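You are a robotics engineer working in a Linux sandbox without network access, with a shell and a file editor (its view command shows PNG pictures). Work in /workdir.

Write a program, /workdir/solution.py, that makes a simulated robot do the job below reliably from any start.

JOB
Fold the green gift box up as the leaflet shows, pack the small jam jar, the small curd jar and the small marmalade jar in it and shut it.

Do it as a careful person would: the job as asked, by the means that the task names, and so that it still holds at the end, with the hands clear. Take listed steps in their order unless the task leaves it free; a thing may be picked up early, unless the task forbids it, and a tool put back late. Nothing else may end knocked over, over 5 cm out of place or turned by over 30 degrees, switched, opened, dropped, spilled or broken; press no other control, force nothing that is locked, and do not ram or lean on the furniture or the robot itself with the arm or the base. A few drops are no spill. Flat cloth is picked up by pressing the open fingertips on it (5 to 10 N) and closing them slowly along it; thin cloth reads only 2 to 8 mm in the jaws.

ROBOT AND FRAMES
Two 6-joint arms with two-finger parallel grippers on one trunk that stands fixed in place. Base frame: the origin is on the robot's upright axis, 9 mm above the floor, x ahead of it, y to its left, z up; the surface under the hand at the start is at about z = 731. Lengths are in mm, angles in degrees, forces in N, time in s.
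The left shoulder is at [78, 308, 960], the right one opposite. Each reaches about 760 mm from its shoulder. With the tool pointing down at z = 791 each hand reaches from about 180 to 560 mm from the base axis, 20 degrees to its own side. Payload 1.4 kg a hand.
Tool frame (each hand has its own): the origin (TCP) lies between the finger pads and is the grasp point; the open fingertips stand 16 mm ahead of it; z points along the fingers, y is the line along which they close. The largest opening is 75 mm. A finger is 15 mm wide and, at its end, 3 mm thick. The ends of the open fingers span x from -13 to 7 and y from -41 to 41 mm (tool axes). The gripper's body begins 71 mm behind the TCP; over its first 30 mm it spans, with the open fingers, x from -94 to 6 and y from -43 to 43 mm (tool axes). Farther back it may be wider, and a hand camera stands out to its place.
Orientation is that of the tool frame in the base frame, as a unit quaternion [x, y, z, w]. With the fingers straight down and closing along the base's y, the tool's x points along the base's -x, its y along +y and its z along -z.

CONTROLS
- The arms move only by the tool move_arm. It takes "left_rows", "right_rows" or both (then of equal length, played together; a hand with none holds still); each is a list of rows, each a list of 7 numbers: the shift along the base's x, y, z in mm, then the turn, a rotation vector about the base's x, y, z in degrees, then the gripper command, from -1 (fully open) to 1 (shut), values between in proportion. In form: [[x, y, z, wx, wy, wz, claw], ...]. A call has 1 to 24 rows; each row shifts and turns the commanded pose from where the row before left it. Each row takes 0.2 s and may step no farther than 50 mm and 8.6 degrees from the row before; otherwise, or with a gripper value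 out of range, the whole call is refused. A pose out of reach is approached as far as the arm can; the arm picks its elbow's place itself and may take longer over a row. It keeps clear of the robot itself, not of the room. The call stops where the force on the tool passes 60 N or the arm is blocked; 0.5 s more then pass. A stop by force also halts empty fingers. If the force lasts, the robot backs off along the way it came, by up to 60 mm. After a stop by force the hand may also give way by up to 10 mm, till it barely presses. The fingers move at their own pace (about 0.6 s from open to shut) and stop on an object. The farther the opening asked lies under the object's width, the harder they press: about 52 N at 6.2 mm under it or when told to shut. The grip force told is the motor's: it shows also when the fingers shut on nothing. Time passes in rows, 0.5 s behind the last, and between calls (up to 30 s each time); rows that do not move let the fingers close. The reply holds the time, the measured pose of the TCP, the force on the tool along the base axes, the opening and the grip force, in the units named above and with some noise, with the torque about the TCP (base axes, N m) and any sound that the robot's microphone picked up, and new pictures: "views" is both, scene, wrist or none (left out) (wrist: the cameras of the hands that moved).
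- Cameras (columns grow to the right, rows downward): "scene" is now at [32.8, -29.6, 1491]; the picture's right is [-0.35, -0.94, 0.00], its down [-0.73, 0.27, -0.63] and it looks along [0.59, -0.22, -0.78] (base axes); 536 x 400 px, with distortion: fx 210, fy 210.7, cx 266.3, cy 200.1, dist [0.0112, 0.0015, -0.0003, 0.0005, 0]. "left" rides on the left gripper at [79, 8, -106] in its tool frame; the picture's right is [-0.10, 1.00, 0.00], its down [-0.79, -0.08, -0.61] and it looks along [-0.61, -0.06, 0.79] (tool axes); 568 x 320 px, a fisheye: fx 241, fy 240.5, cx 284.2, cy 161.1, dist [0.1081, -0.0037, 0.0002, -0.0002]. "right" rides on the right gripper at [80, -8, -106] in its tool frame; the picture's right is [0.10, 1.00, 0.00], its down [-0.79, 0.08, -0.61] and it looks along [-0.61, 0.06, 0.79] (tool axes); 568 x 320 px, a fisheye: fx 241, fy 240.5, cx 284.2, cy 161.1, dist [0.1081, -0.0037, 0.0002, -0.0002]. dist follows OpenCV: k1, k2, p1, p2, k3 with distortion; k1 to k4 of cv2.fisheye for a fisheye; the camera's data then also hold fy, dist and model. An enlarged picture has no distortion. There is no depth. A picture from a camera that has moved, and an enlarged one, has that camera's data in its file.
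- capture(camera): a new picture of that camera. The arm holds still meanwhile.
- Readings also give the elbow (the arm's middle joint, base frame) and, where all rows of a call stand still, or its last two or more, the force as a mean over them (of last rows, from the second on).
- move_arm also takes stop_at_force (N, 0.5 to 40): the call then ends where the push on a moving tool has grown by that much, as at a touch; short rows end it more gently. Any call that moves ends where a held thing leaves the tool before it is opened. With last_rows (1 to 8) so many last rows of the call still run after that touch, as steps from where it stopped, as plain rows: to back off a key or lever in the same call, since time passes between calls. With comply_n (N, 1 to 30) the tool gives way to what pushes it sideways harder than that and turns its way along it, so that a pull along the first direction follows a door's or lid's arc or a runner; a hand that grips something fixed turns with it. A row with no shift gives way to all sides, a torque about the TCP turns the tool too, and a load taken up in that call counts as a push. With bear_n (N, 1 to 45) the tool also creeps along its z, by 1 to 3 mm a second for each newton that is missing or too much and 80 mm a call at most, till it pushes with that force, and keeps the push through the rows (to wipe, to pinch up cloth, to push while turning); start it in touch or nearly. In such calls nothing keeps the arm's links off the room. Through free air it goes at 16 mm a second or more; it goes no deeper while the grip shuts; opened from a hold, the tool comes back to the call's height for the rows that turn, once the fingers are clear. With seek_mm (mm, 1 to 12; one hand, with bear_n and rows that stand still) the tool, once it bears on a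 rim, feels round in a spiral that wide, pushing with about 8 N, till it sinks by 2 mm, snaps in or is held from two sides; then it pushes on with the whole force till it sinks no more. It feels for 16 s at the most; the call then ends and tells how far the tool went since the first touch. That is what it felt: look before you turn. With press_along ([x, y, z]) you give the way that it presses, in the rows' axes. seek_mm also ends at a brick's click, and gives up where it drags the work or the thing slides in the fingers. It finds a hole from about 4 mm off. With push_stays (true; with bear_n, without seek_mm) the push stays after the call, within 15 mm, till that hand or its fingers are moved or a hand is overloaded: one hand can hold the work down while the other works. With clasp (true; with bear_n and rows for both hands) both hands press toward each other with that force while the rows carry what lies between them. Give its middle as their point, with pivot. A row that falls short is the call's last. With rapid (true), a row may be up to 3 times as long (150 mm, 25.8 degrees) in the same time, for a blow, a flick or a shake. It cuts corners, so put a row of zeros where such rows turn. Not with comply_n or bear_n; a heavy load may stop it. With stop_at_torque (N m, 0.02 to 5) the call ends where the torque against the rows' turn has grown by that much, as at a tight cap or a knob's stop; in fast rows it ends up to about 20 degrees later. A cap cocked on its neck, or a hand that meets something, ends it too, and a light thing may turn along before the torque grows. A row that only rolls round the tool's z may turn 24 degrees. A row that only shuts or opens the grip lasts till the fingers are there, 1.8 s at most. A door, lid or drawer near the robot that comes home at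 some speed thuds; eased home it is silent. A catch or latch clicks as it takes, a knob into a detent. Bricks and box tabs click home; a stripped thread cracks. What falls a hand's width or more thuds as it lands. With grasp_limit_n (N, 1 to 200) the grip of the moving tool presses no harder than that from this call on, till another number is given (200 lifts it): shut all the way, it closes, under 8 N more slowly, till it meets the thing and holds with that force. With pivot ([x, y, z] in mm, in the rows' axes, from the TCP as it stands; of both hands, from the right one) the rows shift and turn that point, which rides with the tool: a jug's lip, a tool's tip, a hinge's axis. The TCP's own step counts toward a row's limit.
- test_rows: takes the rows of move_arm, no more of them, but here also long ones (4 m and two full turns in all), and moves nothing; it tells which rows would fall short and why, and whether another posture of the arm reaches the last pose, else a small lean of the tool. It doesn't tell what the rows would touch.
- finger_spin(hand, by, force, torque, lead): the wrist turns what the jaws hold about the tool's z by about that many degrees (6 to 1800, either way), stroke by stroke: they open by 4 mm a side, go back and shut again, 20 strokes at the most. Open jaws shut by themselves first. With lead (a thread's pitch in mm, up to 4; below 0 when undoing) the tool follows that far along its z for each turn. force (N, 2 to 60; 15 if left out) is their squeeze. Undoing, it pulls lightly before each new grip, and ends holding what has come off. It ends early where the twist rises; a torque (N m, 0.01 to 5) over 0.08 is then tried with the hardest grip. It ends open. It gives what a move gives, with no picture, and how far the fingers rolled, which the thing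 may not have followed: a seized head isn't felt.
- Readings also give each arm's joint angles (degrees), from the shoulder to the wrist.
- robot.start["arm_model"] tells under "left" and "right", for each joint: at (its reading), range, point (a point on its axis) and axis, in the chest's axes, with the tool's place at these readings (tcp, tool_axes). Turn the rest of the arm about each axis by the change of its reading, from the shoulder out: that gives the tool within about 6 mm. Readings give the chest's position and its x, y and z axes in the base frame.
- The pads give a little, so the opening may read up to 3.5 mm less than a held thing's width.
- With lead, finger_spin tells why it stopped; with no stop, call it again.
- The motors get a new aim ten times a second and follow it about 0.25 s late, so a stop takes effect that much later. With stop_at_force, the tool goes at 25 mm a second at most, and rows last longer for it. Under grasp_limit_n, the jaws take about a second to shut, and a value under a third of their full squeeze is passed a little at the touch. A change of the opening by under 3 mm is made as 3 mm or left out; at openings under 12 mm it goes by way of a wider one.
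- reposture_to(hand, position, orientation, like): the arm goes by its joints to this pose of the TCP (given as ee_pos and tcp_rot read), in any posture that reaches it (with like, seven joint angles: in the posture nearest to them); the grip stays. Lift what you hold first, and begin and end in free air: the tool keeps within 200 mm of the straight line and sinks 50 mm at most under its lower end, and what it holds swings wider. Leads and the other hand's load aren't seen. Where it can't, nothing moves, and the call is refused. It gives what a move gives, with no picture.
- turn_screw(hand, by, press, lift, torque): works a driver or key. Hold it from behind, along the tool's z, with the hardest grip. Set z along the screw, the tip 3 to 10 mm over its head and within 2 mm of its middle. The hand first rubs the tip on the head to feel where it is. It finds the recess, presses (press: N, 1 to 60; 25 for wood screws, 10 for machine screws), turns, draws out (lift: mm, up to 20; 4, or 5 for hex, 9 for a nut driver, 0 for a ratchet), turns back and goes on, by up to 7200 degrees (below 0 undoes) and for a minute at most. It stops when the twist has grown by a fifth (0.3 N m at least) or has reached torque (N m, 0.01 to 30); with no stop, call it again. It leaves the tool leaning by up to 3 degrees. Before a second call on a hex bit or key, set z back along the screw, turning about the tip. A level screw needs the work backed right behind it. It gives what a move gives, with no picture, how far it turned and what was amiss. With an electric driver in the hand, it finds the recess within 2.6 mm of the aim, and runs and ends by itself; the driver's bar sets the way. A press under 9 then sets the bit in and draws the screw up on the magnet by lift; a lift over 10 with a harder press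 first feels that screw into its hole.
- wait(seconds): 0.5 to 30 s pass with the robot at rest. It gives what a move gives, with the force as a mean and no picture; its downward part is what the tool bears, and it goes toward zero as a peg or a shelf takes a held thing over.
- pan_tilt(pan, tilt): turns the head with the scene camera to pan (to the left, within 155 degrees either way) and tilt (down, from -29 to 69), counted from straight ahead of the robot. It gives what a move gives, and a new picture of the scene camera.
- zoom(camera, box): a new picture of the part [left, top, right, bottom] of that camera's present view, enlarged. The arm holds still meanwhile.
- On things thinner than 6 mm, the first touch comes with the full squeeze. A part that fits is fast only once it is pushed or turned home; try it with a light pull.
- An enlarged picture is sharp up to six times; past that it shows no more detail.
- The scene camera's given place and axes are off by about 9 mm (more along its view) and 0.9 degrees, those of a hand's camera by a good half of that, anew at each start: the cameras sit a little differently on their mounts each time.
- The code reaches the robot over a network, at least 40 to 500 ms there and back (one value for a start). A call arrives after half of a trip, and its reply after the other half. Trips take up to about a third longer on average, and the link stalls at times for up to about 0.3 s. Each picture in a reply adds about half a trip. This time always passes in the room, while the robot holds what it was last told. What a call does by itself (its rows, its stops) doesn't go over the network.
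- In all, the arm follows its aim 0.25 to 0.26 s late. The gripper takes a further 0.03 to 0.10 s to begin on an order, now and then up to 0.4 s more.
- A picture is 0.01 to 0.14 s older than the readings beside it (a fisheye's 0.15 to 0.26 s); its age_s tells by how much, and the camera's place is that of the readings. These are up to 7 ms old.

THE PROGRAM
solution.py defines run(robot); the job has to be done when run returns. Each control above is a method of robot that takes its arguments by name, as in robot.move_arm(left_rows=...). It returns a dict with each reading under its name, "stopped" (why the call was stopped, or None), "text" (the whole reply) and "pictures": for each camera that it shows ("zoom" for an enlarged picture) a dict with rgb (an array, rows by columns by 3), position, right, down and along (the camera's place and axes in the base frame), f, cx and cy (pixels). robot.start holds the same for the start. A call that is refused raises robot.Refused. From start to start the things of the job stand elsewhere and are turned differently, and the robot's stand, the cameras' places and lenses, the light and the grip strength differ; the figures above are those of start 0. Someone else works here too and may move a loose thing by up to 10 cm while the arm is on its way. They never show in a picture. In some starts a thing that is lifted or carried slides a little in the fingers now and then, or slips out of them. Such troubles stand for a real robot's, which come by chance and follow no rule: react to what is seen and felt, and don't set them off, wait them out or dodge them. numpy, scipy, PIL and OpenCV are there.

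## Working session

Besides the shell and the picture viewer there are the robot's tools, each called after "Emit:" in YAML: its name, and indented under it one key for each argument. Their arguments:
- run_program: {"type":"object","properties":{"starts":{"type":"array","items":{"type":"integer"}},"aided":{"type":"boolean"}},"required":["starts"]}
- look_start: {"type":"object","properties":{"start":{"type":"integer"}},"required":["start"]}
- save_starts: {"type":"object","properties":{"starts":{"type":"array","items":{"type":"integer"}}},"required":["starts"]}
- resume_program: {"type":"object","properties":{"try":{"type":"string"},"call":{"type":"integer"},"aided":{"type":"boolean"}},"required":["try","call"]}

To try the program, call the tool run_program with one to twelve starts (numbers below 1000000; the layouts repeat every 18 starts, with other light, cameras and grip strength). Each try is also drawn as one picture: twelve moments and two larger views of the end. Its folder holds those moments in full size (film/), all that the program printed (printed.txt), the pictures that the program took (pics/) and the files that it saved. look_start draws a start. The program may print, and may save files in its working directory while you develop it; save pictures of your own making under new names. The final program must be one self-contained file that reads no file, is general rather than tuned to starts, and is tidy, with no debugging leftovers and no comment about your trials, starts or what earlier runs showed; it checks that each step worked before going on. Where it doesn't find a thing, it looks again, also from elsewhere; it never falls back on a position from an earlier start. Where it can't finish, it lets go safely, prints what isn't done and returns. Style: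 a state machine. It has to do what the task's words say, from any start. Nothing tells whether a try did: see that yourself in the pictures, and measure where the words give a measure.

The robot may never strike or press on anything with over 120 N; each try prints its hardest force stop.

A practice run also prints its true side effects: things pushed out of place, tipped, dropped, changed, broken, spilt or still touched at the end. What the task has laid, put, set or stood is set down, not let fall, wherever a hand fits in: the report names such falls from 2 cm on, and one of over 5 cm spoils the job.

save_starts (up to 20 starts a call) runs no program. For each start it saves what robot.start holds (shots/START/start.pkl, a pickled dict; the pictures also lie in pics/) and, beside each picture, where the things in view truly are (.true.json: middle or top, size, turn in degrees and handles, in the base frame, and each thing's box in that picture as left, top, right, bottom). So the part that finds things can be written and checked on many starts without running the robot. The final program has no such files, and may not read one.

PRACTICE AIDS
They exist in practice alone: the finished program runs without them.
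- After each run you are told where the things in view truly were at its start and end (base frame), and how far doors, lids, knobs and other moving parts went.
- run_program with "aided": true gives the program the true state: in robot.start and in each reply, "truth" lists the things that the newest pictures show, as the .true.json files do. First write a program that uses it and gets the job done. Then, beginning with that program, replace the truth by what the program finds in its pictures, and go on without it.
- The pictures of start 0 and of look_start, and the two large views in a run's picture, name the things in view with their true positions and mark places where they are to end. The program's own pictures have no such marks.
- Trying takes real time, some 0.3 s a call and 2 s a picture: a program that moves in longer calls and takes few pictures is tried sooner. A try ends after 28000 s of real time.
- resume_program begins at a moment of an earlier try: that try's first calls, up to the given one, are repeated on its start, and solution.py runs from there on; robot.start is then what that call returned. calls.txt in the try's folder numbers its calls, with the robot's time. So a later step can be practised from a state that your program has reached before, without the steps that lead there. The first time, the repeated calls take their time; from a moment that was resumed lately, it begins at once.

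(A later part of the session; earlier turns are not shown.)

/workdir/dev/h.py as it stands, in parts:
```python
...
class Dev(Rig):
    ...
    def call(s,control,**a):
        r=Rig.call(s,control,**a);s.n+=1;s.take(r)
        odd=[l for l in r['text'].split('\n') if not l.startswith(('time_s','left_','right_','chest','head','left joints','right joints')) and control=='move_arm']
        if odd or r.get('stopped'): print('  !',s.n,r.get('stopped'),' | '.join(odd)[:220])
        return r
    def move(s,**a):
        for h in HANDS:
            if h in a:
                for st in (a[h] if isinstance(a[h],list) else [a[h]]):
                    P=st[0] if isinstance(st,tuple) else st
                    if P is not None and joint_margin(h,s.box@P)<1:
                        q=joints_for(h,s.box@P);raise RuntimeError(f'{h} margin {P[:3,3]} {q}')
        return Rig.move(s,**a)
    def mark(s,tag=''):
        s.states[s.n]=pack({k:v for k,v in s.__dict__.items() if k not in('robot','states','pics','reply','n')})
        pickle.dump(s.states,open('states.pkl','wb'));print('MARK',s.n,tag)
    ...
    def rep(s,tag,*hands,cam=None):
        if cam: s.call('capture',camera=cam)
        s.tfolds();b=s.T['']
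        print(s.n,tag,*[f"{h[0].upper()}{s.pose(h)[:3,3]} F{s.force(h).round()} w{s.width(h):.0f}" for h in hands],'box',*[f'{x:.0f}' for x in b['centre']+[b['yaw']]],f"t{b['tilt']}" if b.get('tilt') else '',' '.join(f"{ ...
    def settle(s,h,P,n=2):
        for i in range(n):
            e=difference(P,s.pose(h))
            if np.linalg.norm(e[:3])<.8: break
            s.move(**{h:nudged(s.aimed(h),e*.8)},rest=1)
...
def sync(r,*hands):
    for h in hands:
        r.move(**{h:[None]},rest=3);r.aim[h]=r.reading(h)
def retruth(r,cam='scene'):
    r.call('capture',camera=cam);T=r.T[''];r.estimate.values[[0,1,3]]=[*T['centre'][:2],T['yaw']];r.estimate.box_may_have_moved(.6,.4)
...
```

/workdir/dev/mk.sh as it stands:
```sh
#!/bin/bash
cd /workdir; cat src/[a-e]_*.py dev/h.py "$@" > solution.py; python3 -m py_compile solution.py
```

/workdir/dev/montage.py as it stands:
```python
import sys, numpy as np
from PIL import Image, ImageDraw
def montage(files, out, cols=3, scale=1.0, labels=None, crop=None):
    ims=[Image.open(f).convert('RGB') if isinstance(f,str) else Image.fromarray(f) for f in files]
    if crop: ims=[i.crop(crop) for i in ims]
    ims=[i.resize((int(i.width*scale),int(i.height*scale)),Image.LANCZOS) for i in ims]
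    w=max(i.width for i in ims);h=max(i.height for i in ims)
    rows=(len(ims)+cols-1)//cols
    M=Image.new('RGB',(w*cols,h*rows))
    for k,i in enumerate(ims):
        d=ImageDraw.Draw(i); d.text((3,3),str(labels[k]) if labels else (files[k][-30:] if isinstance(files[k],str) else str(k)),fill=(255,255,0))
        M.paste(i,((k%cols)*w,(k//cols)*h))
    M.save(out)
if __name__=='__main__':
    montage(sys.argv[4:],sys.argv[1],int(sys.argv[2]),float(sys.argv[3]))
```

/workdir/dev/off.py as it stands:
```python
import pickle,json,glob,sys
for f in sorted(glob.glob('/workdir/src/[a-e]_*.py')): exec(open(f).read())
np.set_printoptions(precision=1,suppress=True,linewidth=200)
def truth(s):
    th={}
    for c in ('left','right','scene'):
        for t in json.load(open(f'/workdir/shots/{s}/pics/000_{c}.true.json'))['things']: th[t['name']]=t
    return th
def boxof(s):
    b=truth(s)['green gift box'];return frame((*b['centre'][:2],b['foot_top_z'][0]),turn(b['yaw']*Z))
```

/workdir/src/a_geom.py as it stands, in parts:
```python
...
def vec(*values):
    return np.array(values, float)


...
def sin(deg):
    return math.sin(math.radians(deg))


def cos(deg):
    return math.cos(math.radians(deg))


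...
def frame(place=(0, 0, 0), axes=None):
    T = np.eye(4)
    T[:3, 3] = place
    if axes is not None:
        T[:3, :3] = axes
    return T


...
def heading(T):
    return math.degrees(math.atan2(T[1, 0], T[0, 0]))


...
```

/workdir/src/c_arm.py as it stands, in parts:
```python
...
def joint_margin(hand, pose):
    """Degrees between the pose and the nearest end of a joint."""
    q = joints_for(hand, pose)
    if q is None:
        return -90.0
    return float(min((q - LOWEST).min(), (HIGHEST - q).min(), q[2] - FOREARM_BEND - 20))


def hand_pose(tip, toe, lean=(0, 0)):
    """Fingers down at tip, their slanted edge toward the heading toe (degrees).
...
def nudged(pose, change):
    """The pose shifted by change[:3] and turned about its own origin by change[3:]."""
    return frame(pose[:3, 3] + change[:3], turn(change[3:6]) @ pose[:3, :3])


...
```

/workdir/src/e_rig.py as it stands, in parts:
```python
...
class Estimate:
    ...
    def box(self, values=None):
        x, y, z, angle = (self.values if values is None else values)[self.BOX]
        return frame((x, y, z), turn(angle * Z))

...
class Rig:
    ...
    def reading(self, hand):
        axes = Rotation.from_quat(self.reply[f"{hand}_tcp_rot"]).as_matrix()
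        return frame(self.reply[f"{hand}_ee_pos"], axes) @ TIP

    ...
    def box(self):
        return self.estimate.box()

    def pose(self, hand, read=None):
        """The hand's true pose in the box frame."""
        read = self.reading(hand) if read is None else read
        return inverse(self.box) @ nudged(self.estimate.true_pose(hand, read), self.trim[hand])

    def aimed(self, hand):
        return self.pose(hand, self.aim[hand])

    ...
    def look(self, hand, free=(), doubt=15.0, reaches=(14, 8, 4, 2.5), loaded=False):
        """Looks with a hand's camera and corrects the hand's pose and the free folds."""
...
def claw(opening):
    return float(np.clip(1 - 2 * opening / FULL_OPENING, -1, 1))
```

Emit:
run_program:
  starts: [7]
  aided: true

```text
start 7: the program ran to its end; ended at 69 s after 45 calls; force stops 0; side effects: preserves box lid is still touched; preserves box flap is still touched; picture: runs/014_start7/film.png
truly, at the start (base frame, mm): green gift box middle [508.0, 75.0, 745.0], turned 138.0 degrees; small jam jar middle [387.0, 382.0, 764.0], turned -139.0 degrees; green gift box inside top [505.0, 72.0, 747.0], turned 138.0 degrees; small curd jar middle [610.0, 376.0, 764.0], turned -162.0 degrees; small marmalade jar middle [662.0, -124.0, 764.0], turned -164.0 degrees; green gift box tuck flap middle [347.0, -106.0, 745.0], turned to -0.0 degrees (shut 90.0, open 0.0); green gift box left lid wing middle [477.0, -117.0, 745.0], turned to 0.0 degrees (shut 90.0, open 0.0); green gift box lid middle [398.0, -48.0, 745.0], turned to -0.0 degrees (shut 90.0, open 0.0); green gift box right inner wall middle [363.0, 204.0, 745.0], turned to -0.0 degrees (shut 90.0, open 0.0)
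truly, at the end (base frame, mm): green gift box middle [508.0, 75.0, 745.0], turned 138.0 degrees; small jam jar middle [387.0, 382.0, 764.0], turned -139.0 degrees; small curd jar middle [610.0, 376.0, 764.0], turned -162.0 degrees; small marmalade jar middle [662.0, -124.0, 764.0], turned -164.0 degrees; green gift box tuck flap middle [347.0, -106.0, 745.0], turned to -0.1 degrees (shut 90.0, open 0.0); green gift box lid middle [398.0, -48.0, 745.0], turned to 0.0 degrees (shut 90.0, open 0.0); green gift box back wall middle [452.0, 13.0, 745.0], turned to -0.0 degrees (shut 90.0, open 0.0); green gift box left lid wing middle [477.0, -117.0, 745.0], turned to 0.0 degrees (shut 90.0, open 0.0); green gift box right lid wing middle [320.0, 22.0, 745.0], turned to 0.0 degrees (shut 90.0, open 0.0); green gift box left back ear middle [537.0, -61.0, 745.0], turned to 0.0 degrees (shut 90.0, open 0.0); green gift box right back ear middle [369.0, 89.0, 745.0], turned to 0.1 degrees (shut 90.0, open 0.0); green gift box left outer wall middle [601.0, -8.0, 745.0], turned to -0.0 degrees (shut 90.0, open 0.0); green gift box right outer wall middle [414.0, 158.0, 745.0], turned to 0.0 degrees (shut 90.0, open 0.0); green gift box left wall top middle [627.0, -31.0, 745.0], turned to -0.0 degrees (shut 90.0, open 0.0); green gift box right wall top middle [388.0, 181.0, 745.0], turned to -0.0 degrees (shut 90.0, open 0.0); green gift box front wall middle [563.0, 137.0, 745.0], turned to 0.0 degrees (shut 90.0, open 0.0)
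truly, parts that move: green gift box tuck flap turns from 90 (shut) to 0 (open) degrees: -0 at the start, -0.2 to -0 on the way, -0.1 at the end; green gift box left lid wing turns from 90 (shut) to 0 (open) degrees: 0 at the start, 0 to 0 on the way, 0 at the end; green gift box lid turns from 90 (shut) to 0 (open) degrees: -0 at the start, -0 to -0 on the way, 0 at the end; green gift box right inner wall turns from 90 (shut) to 0 (open) degrees: -0 at the start, -0 to -0 on the way, -0 at the end; green gift box back wall turns from 90 (shut) to 0 (open) degrees: -0 at the start, -0 to -0 on the way, -0 at the end; green gift box right lid wing turns from 90 (shut) to 0 (open) degrees: 0 at the start, 0 to 0 on the way, 0 at the end; green gift box left back ear turns from 90 (shut) to 0 (open) degrees: 0 at the start, 0 to 0 on the way, 0 at the end; green gift box right back ear turns from 90 (shut) to 0 (open) degrees: 0 at the start, 0 to 0.1 on the way, 0.1 at the end
0.5 299.8  30.7] F[-1. -1.  1.] w0 box 508 75 745 138  
  ! 10 None right hand out of reach, approached as far as the arm can: row 1 (row 1: the arm would meet the robot's body; short by 8.0 mm and 1.0 degrees)
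11 a-25 R[  0.5 299.8  30.7] F[-0. -1.  1.] w0 box 508 75 745 138  
  ! 12 None right hand out of reach, approached as far as the arm can: row 1 (row 1: the arm would meet the robot's body; short by 7.0 mm and 1.0 degrees)
13 a-20 R[  0.5 299.8  30.7] F[-1. -1.  1.] w0 box 508 75 745 138  
  ! 14 None right hand out of reach, approached as far as the arm can: row 1 (row 1: the arm would meet the robot's body; short by 8.0 mm and 1.0 degrees)
15 a-15 R[  0.5 299.8  30.7] F[ 0. -1.  2.] w0 box 508 75 745 138  
  ! 16 None right hand out of reach, approached as far as the arm can: row 1 (row 1: the arm would meet the robot's body; short by 7.0 mm and 1.0 degrees)
17 a-10 R[  0.5 299.8  30.7] F[-0. -0.  1.] w0 box 508 75 745 138  
  ! 18 None right hand out of reach, approached as far as the arm can: row 1 (row 1: the arm would meet the robot's body; short by 8.0 mm and 1.0 degrees)
19 a0 R[  0.5 299.8  30.7] F[ 0. -0.  2.] w0 box 508 75 745 138  
  ! 20 None right hand out of reach, approached as far as the arm can: row 1 (row 1: the arm would meet the robot's body; short by 7.0 mm and 1.0 degrees)
21 a10 R[  0.5 299.8  30.7] F[ 1. -0.  1.] w0 box 508 75 745 138  
  ! 22 None right hand out of reach, approached as far as the arm can: row 1 (row 1: the arm would meet the robot's body; short by 8.0 mm and 1.0 degrees)
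23 back R[  0.5 299.8  30.7] F[ 1. -1.  2.] w0 box 508 75 745 138  
  ! 24 None right hand out of reach, approached as far as the arm can: row 1 (row 1: the arm would meet the robot's body; short by 11.0 mm and 1.0 degrees)
25 a40 R[  0.5 299.8  30.7] F[0. 0. 1.] w0 box 508 75 745 138  
27 back R[  1.1 255.9   4.3] F[1. 2. 6.] w0 box 508 75 745 138  
29 a70 R[  1.6 236.   39.8] F[ 0.  1. -3.] w0 box 508 75 745 138  
31 back R[  1.1 256.2   4.4] F[1. 2. 5.] w0 box 508 75 745 138  
33 a90 R[  1.5 221.3  44. ] F[-0.  1. -1.] w0 box 508 75 745 138  
35 back R[  0.8 255.5   4.5] F[0. 1. 5.] w0 box 508 75 745 138  
37 a110 R[  1.  205.2  45. ] F[1. 2. 1.] w0 box 508 75 745 138  
39 back R[  1.7 256.5   4.6] F[1. 1. 5.] w0 box 508 75 745 138  
41 a130 R[  1.5 191.9  37.9] F[-0.  2.  2.] w0 box 508 75 745 138  
43 back R[  1.3 255.5   4.5] F[1. 2. 5.] w0 box 508 75 745 138  
45 wait R[  1.3 255.5   4.5] F[1. 1. 4.] w0 box 508 75 745 138  
MARK 45
```

```bash
cd /workdir && cat dev/e7.py | head -30; cat > dev/e11.py <<'EOF'
def run(robot):
    r=Dev(robot)
    print(r.box[:3,3],heading(r.box))
    L=lambda z:hand_pose([0,15,z],90,(-15,5))
    R=lambda u,z,l=6:hand_pose([u,0,z],90,(l,0))
    r.move(left=(L(80),70),right=(R(230,100),75),rest=2);print(r.look('left',reaches=(30,20,12,6,3)),r.look('right',reaches=(30,20,12,6,3)))
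    r.mark()
EOF
python3 - <<'EOF'
exec(open('/workdir/dev/off.py').read())
for s in (4,1,6,12,16):
  B=boxof(s);print(s,B[:3,3],heading(B))
  for nm,h,f in (('L','left',lambda t:hand_pose([0,0,3],t,(0,0))),('R','right',lambda t:hand_pose([190,0,0],t,(6,0)))):
    print(nm,(B@f(0))[:3,3],[(t,round(joint_margin(h,B@f(t)))) for t in range(-180,180,45)])
EOF
```

```text
def run(robot):
    r=Dev(robot,('008_start4',11))
    L=lambda z:hand_pose([-75,10,z],0,(-25,0))
    r.move(left=[hand_pose([-30,0,20],0,(-25,0)),L(20),L(-30)],speed=80)
    def R(v,z,l,op):
        P=hand_pose([70,v,z],180,(0,l))
        s=np.sign(P[1,1])
        return P@frame((0,s*op/2,0))
    for l,op,N,sp in ((-12,40,5,15),(-25,40,5,15),(-12,40,10,15),(-12,0,10,15)):
        r.move(right=[(R(-122,20,l,op),op)],rest=3);sync(r,'right');r.look('right');r.settle('right',R(-122,20,l,op))
        r.move(right=R(-120,-1,l,op),speed=30,rest=1);r.look('right');r.rep('down','right')
        r.move(right=R(-112,-1,l,op),speed=30,rest=1);r.rep('in','right')
        a=list(r.box[:3,1])
        r.move(right=[None],rest=5,bear_n=N,press_along=a);r.rep('bear','right',cam='right')
        for i in range(4):
            r.call('move_arm',right_rows=[[0,0,1.5,0,0,0,claw(op)]]*3,bear_n=N,press_along=a);r.rep('up','right',cam='right')
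            if r.pose('right')[1,3]>R(-100,0,l,op)[1,3]:break
        r.aim['right']=r.reading('right')
        if r.folds['front']>5: break
        r.move(right=nudged(r.aimed('right'),vec(0,-15,15,0,0,0)));sync(r,'right')
    r.mark()
4 [460. -85. 740.] -88.0
L [460. -85. 743.] [(-180, -15), (-135, -61), (-90, -13), (-45, -90), (0, -90), (45, -90), (90, -90), (135, -90)]
R [ 466.6 -274.9  740. ] [(-180, 33), (-135, -13), (-90, -61), (-45, -11), (0, 35), (45, 43), (90, 41), (135, 43)]
1 [438. -99. 742.] -97.0
L [438. -99. 745.] [(-180, -8), (-135, -56), (-90, -19), (-45, -90), (0, -90), (45, -90), (90, -90), (135, -90)]
R [ 414.8 -287.6  742. ] [(-180, 41), (-135, -5), (-90, -55), (-45, -18), (0, 29), (45, 53), (90, 51), (135, 52)]
6 [ 460. -132.  740.] -88.0
L [ 460. -132.  743.] [(-180, -90), (-135, -90), (-90, -90), (-45, -90), (0, -90), (45, -90), (90, -90), (135, -90)]
R [ 466.6 -321.9  740. ] [(-180, 26), (-135, -21), (-90, -53), (-45, -4), (0, 42), (45, 41), (90, 40), (135, 43)]
12 [408. 139. 743.] -102.0
L [408. 139. 746.] [(-180, 22), (-135, -26), (-90, -48), (-45, 2), (0, 47), (45, 45), (90, 45), (135, 48)]
R [368.5 -46.8 743. ] [(-180, 52), (-135, 39), (-90, -7), (-45, -57), (0, -17), (45, 30), (90, 52), (135, 50)]
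16 [303. -53. 734.] -105.00000000000001
L [303. -53. 737.] [(-180, -8), (-135, -57), (-90, -17), (-45, 29), (0, 40), (45, 37), (90, 39), (135, 38)]
R [ 253.8 -236.5  734. ] [(-180, 26), (-135, 18), (-90, -26), (-45, -41), (0, 12), (45, 25), (90, 30), (135, 31)]
```

```bash
cd /workdir && cat > dev/e11.py <<'EOF'
def padpose(tip,toe,lean,op,out):
    P=hand_pose(tip,toe,lean);s=np.sign(P[:3,1]@out)
    return P@frame((0,-s*op/2,0))
def run(robot):
    r=Dev(robot)
    L=lambda z:hand_pose([0,0,z],0,(-10,0))
    R=lambda u,z,l=7:padpose([u,25,z],90,(l,0),60,X)
    r.move(left=(L(80),70),right=(R(235,100),60),rest=2);print(r.look('left',reaches=(30,20,12,6,3)),r.look('right',reaches=(30,20,12,6,3)))
    r.move(left=L(20),right=R(235,20),rest=2);print(r.look('left'),r.look('right'))
    r.move(left=L(0),speed=50,rest=1)
    r.move(left=[None],rest=8,bear_n=30,push_stays=True);r.rep('pin','left');r.mark()
    r.settle('right',R(232,20))
    r.move(right=R(232,-2),speed=30,rest=2);r.rep('down','right',cam='right')
    r.move(right=R(222,-2),speed=30,rest=2);r.rep('in','right',cam='right');r.mark()
    a=list(-r.box[:3,0])
    r.move(right=[None],rest=6,bear_n=14,press_along=a);r.rep('bear','right','left',cam='right')
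    for i in range(6):
        r.call('move_arm',right_rows=[[0,0,2.5,0,0,0,claw(60)]]*2,bear_n=14,press_along=a);r.rep('up','right',cam='right')
        if r.pose('right')[0,3]<R(215,0)[0,3]:break
    r.mark()
EOF
dev/mk.sh dev/e11.py
```

```text
(no output)
```

Emit:
run_program:
  starts: [12]
  aided: true

```text
start 12: the program ran to its end; ended at 22 s after 22 calls; force stops 0; side effects: preserves box is still touched; preserves box right inner is still touched; picture: runs/015_start12/film.png
truly, at the start (base frame, mm): green gift box middle [408.0, 139.0, 745.0], turned -102.0 degrees; small jam jar middle [386.0, 398.0, 763.0], turned 126.0 degrees; green gift box inside top [412.0, 138.0, 746.0], turned -102.0 degrees; small curd jar middle [572.0, 314.0, 763.0], turned 104.0 degrees; small marmalade jar middle [629.0, -123.0, 763.0], turned 110.0 degrees; green gift box right front ear middle [304.0, 46.0, 745.0], turned to -0.0 degrees (shut 90.0, open 0.0); green gift box right inner wall middle [367.0, -51.0, 745.0], turned to -0.0 degrees (shut 90.0, open 0.0); green gift box right wall top middle [374.0, -18.0, 745.0], turned to -0.0 degrees (shut 90.0, open 0.0); green gift box right outer wall middle [381.0, 16.0, 745.0], turned to -0.0 degrees (shut 90.0, open 0.0); green gift box left front ear middle [352.0, 266.0, 745.0], turned to -0.0 degrees (shut 90.0, open 0.0); green gift box right back ear middle [464.0, 11.0, 745.0], turned to 0.0 degrees (shut 90.0, open 0.0); green gift box front wall middle [327.0, 156.0, 745.0], turned to 0.0 degrees (shut 90.0, open 0.0); green gift box left outer wall middle [434.0, 261.0, 745.0], turned to -0.0 degrees (shut 90.0, open 0.0); green gift box left wall top middle [441.0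, 295.0, 745.0], turned to -0.0 degrees (shut 90.0, open 0.0); green gift box left inner wall middle [448.0, 328.0, 745.0], turned to -0.0 degrees (shut 90.0, open 0.0); green gift box back wall middle [489.0, 121.0, 745.0], turned to -0.0 degrees (shut 90.0, open 0.0)
truly, at the end (base frame, mm): green gift box middle [410.0, 141.0, 745.0], turned -102.0 degrees; green gift box inside top [414.0, 140.0, 746.0], turned -102.0 degrees; small curd jar middle [572.0, 314.0, 763.0], turned 104.0 degrees; small marmalade jar middle [629.0, -123.0, 763.0], turned 110.0 degrees; green gift box right inner wall middle [371.0, -49.0, 751.0], turned to 5.2 degrees (shut 90.0, open 0.0); green gift box right wall top middle [377.0, -16.0, 745.0], turned to 5.1 degrees (shut 90.0, open 0.0); green gift box right outer wall middle [384.0, 18.0, 745.0], turned to -0.0 degrees (shut 90.0, open 0.0); green gift box back wall middle [491.0, 124.0, 745.0], turned to 0.0 degrees (shut 90.0, open 0.0); green gift box front wall middle [329.0, 157.0, 745.0], turned to 0.0 degrees (shut 90.0, open 0.0); green gift box right back ear middle [467.0, 14.0, 745.0], turned to 0.0 degrees (shut 90.0, open 0.0); green gift box left outer wall middle [435.0, 263.0, 745.0], turned to 0.0 degrees (shut 90.0, open 0.0); green gift box right front ear middle [307.0, 47.0, 745.0], turned to 0.0 degrees (shut 90.0, open 0.0); green gift box left back ear middle [513.0, 234.0, 745.0], turned to 0.0 degrees (shut 90.0, open 0.0); green gift box left front ear middle [353.0, 267.0, 745.0], turned to 0.0 degrees (shut 90.0, open 0.0); green gift box left wall top middle [442.0, 297.0, 745.0], turned to 0.0 degrees (shut 90.0, open 0.0); green gift box lid middle [571.0, 107.0, 745.0], turned to 0.0 degrees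 (shut 90.0, open 0.0)
truly, parts that move: green gift box right front ear turns from 90 (shut) to 0 (open) degrees: -0 at the start, -0 to -0 on the way, 0 at the end; green gift box right inner wall turns from 90 (shut) to 0 (open) degrees: -0 at the start, -0 to 5.2 on the way, 5.2 at the end; green gift box right wall top turns from 90 (shut) to 0 (open) degrees: -0 at the start, -0 to 5.1 on the way, 5.1 at the end; green gift box right outer wall turns from 90 (shut) to 0 (open) degrees: -0 at the start, -0 to -0 on the way, -0 at the end; green gift box left front ear turns from 90 (shut) to 0 (open) degrees: -0 at the start, -0 to -0 on the way, 0 at the end; green gift box right back ear turns from 90 (shut) to 0 (open) degrees: 0 at the start, 0 to 0 on the way, 0 at the end; green gift box front wall turns from 90 (shut) to 0 (open) degrees: 0 at the start, 0 to 0 on the way, 0 at the end; green gift box left outer wall turns from 90 (shut) to 0 (open) degrees: -0 at the start, -0 to -0 on the way, 0 at the end
[215, 248] [235, 328]
[185, 239] [146, 267]
8 pin L[2.9 0.9 2. ] F[-2. -3. 18.] w72 box 409 138 745 -102  
MARK 8 
12 down R[201.8  26.8   5.3] F[0. 0. 1.] w60 box 409 138 745 -102  
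14 in R[192.6  26.5   2.7] F[ 3. -4.  1.] w60 box 409 138 745 -102  
MARK 14 
16 bear R[190.1  25.4   0.4] F[ 9. -4.  3.] w61 L[3.  1.  1.5] F[-2. -5. 30.] w72 box 409 138 745 -102  
18 up R[189.4  25.3   2. ] F[ 9. -0.  2.] w61 box 409 138 745 -102  ri=2
20 up R[188.6  25.1   3.9] F[ 9. -0.  2.] w61 box 409 138 745 -102  ri=2 rt=2
22 up R[184.9  26.    9.3] F[11. -1.  0.] w61 box 410 141 745 -102  ri=5 rt=5
MARK 22
```

```bash
cd /workdir && cat >> dev/h.py <<'EOF'
def padpose(tip,toe,lean,op,out):
    P=hand_pose(tip,toe,lean);s=np.sign(P[:3,1]@out)
    return P@frame((0,-s*op/2,0))
EOF
cat > dev/e12.py <<'EOF'
def run(robot):
    r=Dev(robot,('015_start12',22))
    r.aim['right']=r.reading('right');retruth(r)
    P=r.pose('right')
    r.move(right=nudged(P,vec(12,0,0,0,0,0)),speed=30,rest=3);r.rep('released','right',cam='right')
    r.call('wait',seconds=5);r.rep('wait','right',cam='right');r.mark()
    if r.folds['right inner']<1.5: return
    R=lambda u,z,l=45:hand_pose([u,25,z],90,(l,0))
    r.move(right=[nudged(r.aimed('right'),vec(0,0,40,0,0,0)),(R(240,30),0)],rest=2);sync(r,'right');print(r.look('right',free=['right inner','right top']))
    r.move(right=[R(238,-1),R(218,-1)],speed=30,rest=2);r.rep('under','right',cam='right');r.mark()
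EOF
dev/mk.sh dev/e12.py
```

```text
(no output)
```

Emit:
resume_program:
  try: "015_start12"
  call: 22
  aided: true

```text
start 12: the program ran to its end; ended at 39 s after 10 calls; force stops 0; side effects: preserves box is still touched; preserves box right inner is still touched; picture: runs/016_start12/film.png
truly, at the start (base frame, mm): green gift box middle [408.0, 139.0, 745.0], turned -102.0 degrees; small jam jar middle [386.0, 398.0, 763.0], turned 126.0 degrees; green gift box inside top [412.0, 138.0, 746.0], turned -102.0 degrees; small curd jar middle [572.0, 314.0, 763.0], turned 104.0 degrees; small marmalade jar middle [629.0, -123.0, 763.0], turned 110.0 degrees; green gift box right front ear middle [304.0, 46.0, 745.0], turned to -0.0 degrees (shut 90.0, open 0.0); green gift box right inner wall middle [367.0, -51.0, 745.0], turned to -0.0 degrees (shut 90.0, open 0.0); green gift box right wall top middle [374.0, -18.0, 745.0], turned to -0.0 degrees (shut 90.0, open 0.0); green gift box right outer wall middle [381.0, 16.0, 745.0], turned to -0.0 degrees (shut 90.0, open 0.0); green gift box left front ear middle [352.0, 266.0, 745.0], turned to -0.0 degrees (shut 90.0, open 0.0); green gift box right back ear middle [464.0, 11.0, 745.0], turned to 0.0 degrees (shut 90.0, open 0.0); green gift box front wall middle [327.0, 156.0, 745.0], turned to 0.0 degrees (shut 90.0, open 0.0); green gift box left outer wall middle [434.0, 261.0, 745.0], turned to -0.0 degrees (shut 90.0, open 0.0); green gift box left wall top middle [441.0, 295.0, 745.0], turned to -0.0 degrees (shut 90.0, open 0.0); green gift box left inner wall middle [448.0, 328.0, 745.0], turned to -0.0 degrees (shut 90.0, open 0.0); green gift box back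 wall middle [489.0, 121.0, 745.0], turned to -0.0 degrees (shut 90.0, open 0.0)
truly, at the end (base frame, mm): green gift box middle [410.0, 141.0, 745.0], turned -102.0 degrees; small jam jar middle [386.0, 398.0, 763.0], turned 126.0 degrees; green gift box inside top [414.0, 140.0, 746.0], turned -102.0 degrees; small curd jar middle [572.0, 314.0, 763.0], turned 104.0 degrees; small marmalade jar middle [629.0, -123.0, 763.0], turned 110.0 degrees; green gift box right inner wall middle [371.0, -49.0, 745.0], turned to -0.2 degrees (shut 90.0, open 0.0); green gift box right wall top middle [377.0, -16.0, 745.0], turned to 1.2 degrees (shut 90.0, open 0.0); green gift box back wall middle [491.0, 124.0, 745.0], turned to 0.0 degrees (shut 90.0, open 0.0); green gift box front wall middle [329.0, 158.0, 745.0], turned to 0.0 degrees (shut 90.0, open 0.0); green gift box right outer wall middle [385.0, 18.0, 745.0], turned to -0.0 degrees (shut 90.0, open 0.0); green gift box left outer wall middle [435.0, 263.0, 745.0], turned to 0.0 degrees (shut 90.0, open 0.0); green gift box left back ear middle [513.0, 234.0, 745.0], turned to 0.0 degrees (shut 90.0, open 0.0); green gift box right back ear middle [467.0, 14.0, 745.0], turned to 0.0 degrees (shut 90.0, open 0.0); green gift box left front ear middle [353.0, 268.0, 745.0], turned to 0.0 degrees (shut 90.0, open 0.0); green gift box right front ear middle [307.0, 47.0, 745.0], turned to 0.0 degrees (shut 90.0, open 0.0); green gift box left wall top middle [442.0, 297.0, 745.0], turned to -0.0 degrees (shut 90.0, open 0.0)
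truly, parts that move: green gift box right front ear turns from 90 (shut) to 0 (open) degrees: -0 at the start, -0 to -0 on the way, 0 at the end; green gift box right inner wall turns from 90 (shut) to 0 (open) degrees: -0 at the start, -0.3 to 5.2 on the way, -0.2 at the end; green gift box right wall top turns from 90 (shut) to 0 (open) degrees: -0 at the start, -0 to 5.1 on the way, 1.2 at the end; green gift box right outer wall turns from 90 (shut) to 0 (open) degrees: -0 at the start, -0 to 0.1 on the way, -0 at the end; green gift box left front ear turns from 90 (shut) to 0 (open) degrees: -0 at the start, -0 to -0 on the way, 0 at the end; green gift box right back ear turns from 90 (shut) to 0 (open) degrees: 0 at the start, 0 to 0 on the way, 0 at the end; green gift box front wall turns from 90 (shut) to 0 (open) degrees: 0 at the start, 0 to 0 on the way, 0 at the end; green gift box left outer wall turns from 90 (shut) to 0 (open) degrees: -0 at the start, -0 to -0 on the way, 0 at the end
25 released R[188.8  25.    5.8] F[ 2.  5. -1.] w61 box 410 141 745 -102  ri=3 rt=3
27 wait R[188.8  25.    5.8] F[ 3.  3. -0.] w61 box 410 141 745 -102  ri=3 rt=3
MARK 27 
[182, 305]
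32 under R[223.   22.7  -0.4] F[ 4. -1.  4.] w0 box 410 141 745 -102  rt=1
MARK 32
```

```bash
cd /workdir && cat > dev/e12.py <<'EOF'
def run(robot):
    r=Dev(robot,('015_start12',22))
    r.aim['right']=r.reading('right');retruth(r)
    R=lambda u,z,l=7:padpose([u,25,z],90,(l,0),60,X)
    A=lambda a,rad=66:R(159.7+rad*cos(a)+6,1.5+rad*sin(a)-5)
    for a in (20,30,45,60):
        r.move(right=A(a),speed=30,rest=2);r.rep(f'a{a}','right',cam='right')
    r.mark()
    P=r.aimed('right')
    r.move(right=[nudged(P,vec(25,0,-5,0,0,0)),nudged(P,vec(50,0,-10,0,0,0))],speed=40,rest=3);r.rep('released','right',cam='right')
    r.call('wait',seconds=10);r.rep('wait','right',cam='right');r.mark()
EOF
dev/mk.sh dev/e12.py
```

```text
(no output)
```

Emit:
resume_program:
  try: "015_start12"
  call: 22
  aided: true

```text
start 12: the program ran to its end; ended at 44 s after 13 calls; force stops 0; side effects: preserves box is still touched; preserves box right inner is still touched; picture: runs/017_start12/film.png
truly, at the start (base frame, mm): green gift box middle [408.0, 139.0, 745.0], turned -102.0 degrees; small jam jar middle [386.0, 398.0, 763.0], turned 126.0 degrees; green gift box inside top [412.0, 138.0, 746.0], turned -102.0 degrees; small curd jar middle [572.0, 314.0, 763.0], turned 104.0 degrees; small marmalade jar middle [629.0, -123.0, 763.0], turned 110.0 degrees; green gift box right front ear middle [304.0, 46.0, 745.0], turned to -0.0 degrees (shut 90.0, open 0.0); green gift box right inner wall middle [367.0, -51.0, 745.0], turned to -0.0 degrees (shut 90.0, open 0.0); green gift box right wall top middle [374.0, -18.0, 745.0], turned to -0.0 degrees (shut 90.0, open 0.0); green gift box right outer wall middle [381.0, 16.0, 745.0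], turned to -0.0 degrees (shut 90.0, open 0.0); green gift box left front ear middle [352.0, 266.0, 745.0], turned to -0.0 degrees (shut 90.0, open 0.0); green gift box right back ear middle [464.0, 11.0, 745.0], turned to 0.0 degrees (shut 90.0, open 0.0); green gift box front wall middle [327.0, 156.0, 745.0], turned to 0.0 degrees (shut 90.0, open 0.0); green gift box left outer wall middle [434.0, 261.0, 745.0], turned to -0.0 degrees (shut 90.0, open 0.0); green gift box left wall top middle [441.0, 295.0, 745.0], turned to -0.0 degrees (shut 90.0, open 0.0); green gift box left inner wall middle [448.0, 328.0, 745.0], turned to -0.0 degrees (shut 90.0, open 0.0); green gift box back wall middle [489.0, 121.0, 745.0], turned to -0.0 degrees (shut 90.0, open 0.0)
truly, at the end (base frame, mm): green gift box middle [410.0, 141.0, 745.0], turned -102.0 degrees; small jam jar middle [386.0, 398.0, 763.0], turned 126.0 degrees; green gift box inside top [414.0, 140.0, 746.0], turned -102.0 degrees; small curd jar middle [572.0, 314.0, 763.0], turned 104.0 degrees; small marmalade jar middle [629.0, -123.0, 763.0], turned 110.0 degrees; green gift box right inner wall middle [373.0, -38.0, 768.0], turned to 49.1 degrees (shut 90.0, open 0.0); green gift box right wall top middle [377.0, -16.0, 745.0], turned to 0.3 degrees (shut 90.0, open 0.0); green gift box back wall middle [491.0, 124.0, 745.0], turned to 0.0 degrees (shut 90.0, open 0.0); green gift box front wall middle [329.0, 158.0, 745.0], turned to 0.0 degrees (shut 90.0, open 0.0); green gift box right outer wall middle [385.0, 18.0, 745.0], turned to -0.0 degrees (shut 90.0, open 0.0); green gift box right back ear middle [467.0, 14.0, 745.0], turned to 0.0 degrees (shut 90.0, open 0.0); green gift box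 left outer wall middle [435.0, 263.0, 745.0], turned to 0.0 degrees (shut 90.0, open 0.0); green gift box left back ear middle [513.0, 234.0, 745.0], turned to 0.0 degrees (shut 90.0, open 0.0); green gift box left front ear middle [353.0, 268.0, 745.0], turned to 0.0 degrees (shut 90.0, open 0.0); green gift box right front ear middle [307.0, 47.0, 745.0], turned to 0.0 degrees (shut 90.0, open 0.0); green gift box left wall top middle [442.0, 297.0, 745.0], turned to -0.0 degrees (shut 90.0, open 0.0)
truly, parts that move: green gift box right front ear turns from 90 (shut) to 0 (open) degrees: -0 at the start, -0 to -0 on the way, 0 at the end; green gift box right inner wall turns from 90 (shut) to 0 (open) degrees: -0 at the start, -0 to 82.4 on the way, 49.1 at the end; green gift box right wall top turns from 90 (shut) to 0 (open) degrees: -0 at the start, -0 to 14.8 on the way, 0.3 at the end; green gift box right outer wall turns from 90 (shut) to 0 (open) degrees: -0 at the start, -0 to 0.6 on the way, -0 at the end; green gift box left front ear turns from 90 (shut) to 0 (open) degrees: -0 at the start, -0 to -0 on the way, 0 at the end; green gift box right back ear turns from 90 (shut) to 0 (open) degrees: 0 at the start, 0 to 0 on the way, 0 at the end; green gift box front wall turns from 90 (shut) to 0 (open) degrees: 0 at the start, 0 to 0 on the way, 0 at the end; green gift box left outer wall turns from 90 (shut) to 0 (open) degrees: -0 at the start, -0 to -0 on the way, 0 at the end
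25 a20 R[188.1  25.6  15.1] F[ 3.  4. -1.] w61 box 410 141 745 -102  ri=5 rt=5
27 a30 R[186.4  25.7  22.7] F[ 7.  2. -1.] w61 box 410 141 745 -102  ri=8 rt=8
29 a45 R[178.   25.7  39.2] F[9. 1. 2.] w61 box 410 141 745 -102  ri=19 rt=15
31 a60 R[138.1  25.8  67.8] F[5. 0. 6.] w60 box 410 141 745 -102  ri=82 rt=4
MARK 31 
33 released R[170.9  26.4  54.8] F[-1.  4.  1.] w60 box 410 141 745 -102  ri=49
35 wait R[171.   26.3  54.5] F[-0.  2.  1.] w60 box 410 141 745 -102  ri=49
MARK 35
```

```bash
cd /workdir && cat > dev/e12.py <<'EOF'
def run(robot):
    r=Dev(robot,('017_start12',35))
    R=lambda u,z,l:hand_pose([u,10,z],90,(l,0))
    r.move(right=[R(200,90,10),(R(235,60,30),0),R(235,25,50)],rest=2);sync(r,'right');r.look('right',free=['right inner'])
    def A(a,rad=48,hx=163.1): return R(hx+rad*cos(a)+3.5*sin(a),1.5+rad*sin(a)-3.5*cos(a),max(10,min(50,105-a)))
    r.move(right=A(40),speed=50)
    a0=40
    for top in (70,95,115,135,155,170):
        r.move(right=[A(a) for a in np.arange(a0+5,top+1,5)],speed=70,rest=3);r.rep(f'a{top}','right',cam='right')
        a0=max(40,top-60)
        r.move(right=[A(a) for a in np.arange(top-5,a0-1,-5)],speed=70,rest=3);r.rep(f'back','right',cam='right')
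        r.mark()
    r.call('wait',seconds=30);r.rep('wait','right',cam='right');r.mark()
EOF
dev/mk.sh dev/e12.py
```

```text
(no output)
```

Emit:
resume_program:
  try: "017_start12"
  call: 13
  aided: true

```text
start 12: the program ran to its end; ended at 99 s after 30 calls; force stops 0; side effects: preserves box is still touched; picture: runs/018_start12/film.png
truly, at the start (base frame, mm): green gift box middle [408.0, 139.0, 745.0], turned -102.0 degrees; small jam jar middle [386.0, 398.0, 763.0], turned 126.0 degrees; green gift box inside top [412.0, 138.0, 746.0], turned -102.0 degrees; small curd jar middle [572.0, 314.0, 763.0], turned 104.0 degrees; small marmalade jar middle [629.0, -123.0, 763.0], turned 110.0 degrees; green gift box right front ear middle [304.0, 46.0, 745.0], turned to -0.0 degrees (shut 90.0, open 0.0); green gift box right inner wall middle [367.0, -51.0, 745.0], turned to -0.0 degrees (shut 90.0, open 0.0); green gift box right wall top middle [374.0, -18.0, 745.0], turned to -0.0 degrees (shut 90.0, open 0.0); green gift box right outer wall middle [381.0, 16.0, 745.0], turned to -0.0 degrees (shut 90.0, open 0.0); green gift box left front ear middle [352.0, 266.0, 745.0], turned to -0.0 degrees (shut 90.0, open 0.0); green gift box right back ear middle [464.0, 11.0, 745.0], turned to 0.0 degrees (shut 90.0, open 0.0); green gift box front wall middle [327.0, 156.0, 745.0], turned to 0.0 degrees (shut 90.0, open 0.0); green gift box left outer wall middle [434.0, 261.0, 745.0], turned to -0.0 degrees (shut 90.0, open 0.0); green gift box left wall top middle [441.0, 295.0, 745.0], turned to -0.0 degrees (shut 90.0, open 0.0); green gift box left inner wall middle [448.0, 328.0, 745.0], turned to -0.0 degrees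 (shut 90.0, open 0.0); green gift box back wall middle [489.0, 121.0, 745.0], turned to -0.0 degrees (shut 90.0, open 0.0)
truly, at the end (base frame, mm): green gift box middle [409.0, 138.0, 745.0], turned -102.0 degrees; small jam jar middle [386.0, 398.0, 763.0], turned 126.0 degrees; green gift box inside top [413.0, 137.0, 746.0], turned -102.0 degrees; small curd jar middle [572.0, 314.0, 763.0], turned 104.0 degrees; small marmalade jar middle [629.0, -123.0, 763.0], turned 110.0 degrees; green gift box right wall top middle [377.0, -18.0, 745.0], turned to 0.0 degrees (shut 90.0, open 0.0); green gift box right outer wall middle [384.0, 16.0, 745.0], turned to 0.0 degrees (shut 90.0, open 0.0); green gift box right inner wall middle [370.0, -52.0, 745.0], turned to 0.0 degrees (shut 90.0, open 0.0); green gift box back wall middle [491.0, 121.0, 745.0], turned to -0.0 degrees (shut 90.0, open 0.0); green gift box front wall middle [328.0, 155.0, 745.0], turned to 0.0 degrees (shut 90.0, open 0.0); green gift box right back ear middle [466.0, 11.0, 745.0], turned to 0.0 degrees (shut 90.0, open 0.0); green gift box right front ear middle [306.0, 45.0, 745.0], turned to 0.0 degrees (shut 90.0, open 0.0); green gift box left outer wall middle [435.0, 261.0, 745.0], turned to 0.0 degrees (shut 90.0, open 0.0); green gift box left back ear middle [512.0, 232.0, 745.0], turned to 0.0 degrees (shut 90.0, open 0.0); green gift box left front ear middle [352.0, 265.0, 745.0], turned to 0.0 degrees (shut 90.0, open 0.0); green gift box left wall top middle [442.0, 295.0, 745.0], turned to -0.0 degrees (shut 90.0, open 0.0)
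truly, parts that move: green gift box right front ear turns from 90 (shut) to 0 (open) degrees: -0 at the start, -0 to -0 on the way, 0 at the end; green gift box right inner wall turns from 90 (shut) to 0 (open) degrees: -0 at the start, -0 to -0 on the way, 0 at the end; green gift box right wall top turns from 90 (shut) to 0 (open) degrees: -0 at the start, -0 to -0 on the way, 0 at the end; green gift box right outer wall turns from 90 (shut) to 0 (open) degrees: -0 at the start, -0 to -0 on the way, 0 at the end; green gift box left front ear turns from 90 (shut) to 0 (open) degrees: -0 at the start, -0 to -0 on the way, 0 at the end; green gift box right back ear turns from 90 (shut) to 0 (open) degrees: 0 at the start, 0 to 0 on the way, 0 at the end; green gift box front wall turns from 90 (shut) to 0 (open) degrees: 0 at the start, 0 to 0 on the way, 0 at the end; green gift box left outer wall turns from 90 (shut) to 0 (open) degrees: -0 at the start, -0 to -0 on the way, 0 at the end
41 a70 R[189.1   7.9  24. ] F[ 1.  0. -1.] w0 box 409 138 745 -102  
43 back R[204.7   9.7  12. ] F[-1.  0.  2.] w0 box 409 138 745 -102  
MARK 43 
45 a95 R[167.2   8.   33. ] F[ 2. -3.  1.] w0 box 409 138 745 -102  
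47 back R[204.9   8.7  11.8] F[-0. -0.  1.] w0 box 409 138 745 -102  
MARK 47 
49 a115 R[149.6   9.3  29.4] F[ 3. -2.  0.] w0 box 409 138 745 -102  
51 back R[196.1   9.3  21.2] F[ 0. -1.  2.] w0 box 409 138 745 -102  
MARK 51 
53 a135 R[134.9   9.5  21.5] F[ 3. -2.  0.] w0 box 409 138 745 -102  
55 back R[182.6   7.4  25.8] F[-2.  2. -1.] w0 box 409 138 745 -102  
MARK 55 
  ! 56 None the right forearm leant on something, up to 5 N
57 a155 R[124.4  13.1  12.5] F[ 2. -1.  1.] w0 box 409 138 745 -102  
  ! 58 None the right forearm leant on something, up to 4 N
59 back R[165.    6.6  28.2] F[-3.  2. -1.] w0 box 409 138 745 -102  
MARK 59 
  ! 60 None the right forearm leant on something, up to 6 N
61 a170 R[121.2  15.7   2.5] F[ 3. -1.  2.] w0 box 409 138 745 -102  
63 back R[154.4   6.   27.4] F[-3.  2. -1.] w0 box 409 138 745 -102  
MARK 63 
65 wait R[154.4   6.   27.4] F[-2.  1. -1.] w0 box 409 138 745 -102  
MARK 65
```

```bash
cd /workdir && cat runs/017_start12/calls.txt | cut -c1-100 | tail -20
```

```text
16 18.3 s capture
17 19.4 s move_arm
18 19.6 s capture
19 20.7 s move_arm
20 20.9 s capture
21 22.0 s move_arm
22 22.1 s capture
23 22.3 s capture
24 24.2 s move_arm
25 24.4 s capture
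26 25.9 s move_arm
27 26.0 s capture
28 27.7 s move_arm
29 27.9 s capture
30 29.6 s move_arm
31 29.7 s capture
32 32.7 s move_arm
33 32.8 s capture
34 43.5 s wait
35 43.6 s capture
```

Emit:
resume_program:
  try: "017_start12"
  call: 35
  aided: true

```text
start 12: the program ran to its end; ended at 127 s after 30 calls; force stops 0; side effects: preserves box is still touched; picture: runs/019_start12/film.png
truly, at the start (base frame, mm): green gift box middle [408.0, 139.0, 745.0], turned -102.0 degrees; small jam jar middle [386.0, 398.0, 763.0], turned 126.0 degrees; green gift box inside top [412.0, 138.0, 746.0], turned -102.0 degrees; small curd jar middle [572.0, 314.0, 763.0], turned 104.0 degrees; small marmalade jar middle [629.0, -123.0, 763.0], turned 110.0 degrees; green gift box right front ear middle [304.0, 46.0, 745.0], turned to -0.0 degrees (shut 90.0, open 0.0); green gift box right inner wall middle [367.0, -51.0, 745.0], turned to -0.0 degrees (shut 90.0, open 0.0); green gift box right wall top middle [374.0, -18.0, 745.0], turned to -0.0 degrees (shut 90.0, open 0.0); green gift box right outer wall middle [381.0, 16.0, 745.0], turned to -0.0 degrees (shut 90.0, open 0.0); green gift box left front ear middle [352.0, 266.0, 745.0], turned to -0.0 degrees (shut 90.0, open 0.0); green gift box right back ear middle [464.0, 11.0, 745.0], turned to 0.0 degrees (shut 90.0, open 0.0); green gift box front wall middle [327.0, 156.0, 745.0], turned to 0.0 degrees (shut 90.0, open 0.0); green gift box left outer wall middle [434.0, 261.0, 745.0], turned to -0.0 degrees (shut 90.0, open 0.0); green gift box left wall top middle [441.0, 295.0, 745.0], turned to -0.0 degrees (shut 90.0, open 0.0); green gift box left inner wall middle [448.0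, 328.0, 745.0], turned to -0.0 degrees (shut 90.0, open 0.0); green gift box back wall middle [489.0, 121.0, 745.0], turned to -0.0 degrees (shut 90.0, open 0.0)
truly, at the end (base frame, mm): green gift box middle [410.0, 141.0, 745.0], turned -102.0 degrees; small jam jar middle [386.0, 398.0, 763.0], turned 126.0 degrees; green gift box inside top [414.0, 140.0, 746.0], turned -102.0 degrees; small curd jar middle [572.0, 314.0, 763.0], turned 104.0 degrees; small marmalade jar middle [629.0, -123.0, 763.0], turned 110.0 degrees; green gift box right inner wall middle [372.0, -45.0, 761.0], turned to 32.5 degrees (shut 90.0, open 0.0); green gift box right wall top middle [378.0, -16.0, 745.0], turned to -1.0 degrees (shut 90.0, open 0.0); green gift box right outer wall middle [385.0, 18.0, 745.0], turned to 0.1 degrees (shut 90.0, open 0.0); green gift box back wall middle [492.0, 124.0, 745.0], turned to -0.0 degrees (shut 90.0, open 0.0); green gift box front wall middle [329.0, 157.0, 745.0], turned to 0.0 degrees (shut 90.0, open 0.0); green gift box right back ear middle [467.0, 14.0, 745.0], turned to 0.0 degrees (shut 90.0, open 0.0); green gift box right front ear middle [308.0, 47.0, 745.0], turned to 0.0 degrees (shut 90.0, open 0.0); green gift box left outer wall middle [436.0, 263.0, 745.0], turned to 0.0 degrees (shut 90.0, open 0.0); green gift box left back ear middle [513.0, 234.0, 745.0], turned to 0.0 degrees (shut 90.0, open 0.0); green gift box left front ear middle [353.0, 267.0, 745.0], turned to 0.0 degrees (shut 90.0, open 0.0); green gift box left wall top middle [443.0, 297.0, 745.0], turned to -0.0 degrees (shut 90.0, open 0.0)
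truly, parts that move: green gift box right front ear turns from 90 (shut) to 0 (open) degrees: -0 at the start, -0 to -0 on the way, 0 at the end; green gift box right inner wall turns from 90 (shut) to 0 (open) degrees: -0 at the start, -0 to 82.4 on the way, 32.5 at the end; green gift box right wall top turns from 90 (shut) to 0 (open) degrees: -0 at the start, -1.1 to 14.8 on the way, -1 at the end; green gift box right outer wall turns from 90 (shut) to 0 (open) degrees: -0 at the start, -0 to 0.6 on the way, 0.1 at the end; green gift box left front ear turns from 90 (shut) to 0 (open) degrees: -0 at the start, -0 to -0 on the way, 0 at the end; green gift box right back ear turns from 90 (shut) to 0 (open) degrees: 0 at the start, 0 to 0 on the way, 0 at the end; green gift box front wall turns from 90 (shut) to 0 (open) degrees: 0 at the start, 0 to 0 on the way, 0 at the end; green gift box left outer wall turns from 90 (shut) to 0 (open) degrees: -0 at the start, -0 to -0 on the way, 0 at the end
41 a70 R[186.    7.   40.2] F[ 1.  0. -2.] w0 box 410 141 745 -102  ri=32 rt=-1
43 back R[201.8   9.2  30.2] F[-1. -0.  1.] w0 box 410 141 745 -102  ri=32 rt=-1
MARK 43 
45 a95 R[163.2   8.4  50.3] F[ 2. -2.  0.] w0 box 410 141 745 -102  ri=32 rt=-1
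47 back R[201.7   9.3  29.2] F[-0.  0.  1.] w0 box 410 141 745 -102  ri=32 rt=-1
MARK 47 
49 a115 R[147.5   8.5  46. ] F[ 4. -3.  0.] w0 box 410 141 745 -102  ri=32 rt=-1
51 back R[194.1  10.2  38.8] F[-0.  0.  1.] w0 box 410 141 745 -102  ri=32 rt=-1
MARK 51 
53 a135 R[134.    8.6  37.8] F[ 3. -2.  0.] w0 box 410 141 745 -102  rt=-1 ri=32
55 back R[179.7   7.4  42.7] F[-2.  2. -1.] w0 box 410 141 745 -102  ri=32 rt=-1
MARK 55 
57 a155 R[123.7   8.   24.6] F[ 2. -2.  1.] w0 box 410 141 745 -102  rt=-1 ri=32
59 back R[163.8   7.4  45.6] F[-2.  2. -1.] w0 box 410 141 745 -102  ri=32 rt=-1
MARK 59 
61 a170 R[118.    8.9  13.7] F[ 1. -0.  0.] w0 box 410 141 745 -102  rt=-1 ri=32
63 back R[151.1   6.9  42.5] F[-3.  3. -1.] w0 box 410 141 745 -102  ri=32 rt=-1
MARK 63 
65 wait R[151.1   6.9  42.5] F[-2.  1. -0.] w0 box 410 141 745 -102  ri=32 rt=-1
MARK 65
```

```bash
cd /workdir && ls runs/019_start12/pics | head; ls runs/017_start12/pics | tail -8; python3 dev/montage.py view/a.png 2 1.0 $(ls runs/017_start12/pics/*right.png | tail -2) $(ls runs/019_start12/pics/*right.png | head -4)
```

```text
044_right.json
044_right.png
047_right.json
047_right.png
051_right.json
051_right.png
054_right.json
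054_right.png
056_right.json
056_right.png
035_right.json
035_right.png
037_right.json
037_right.png
039_right.json
039_right.png
043_right.json
043_right.png
```

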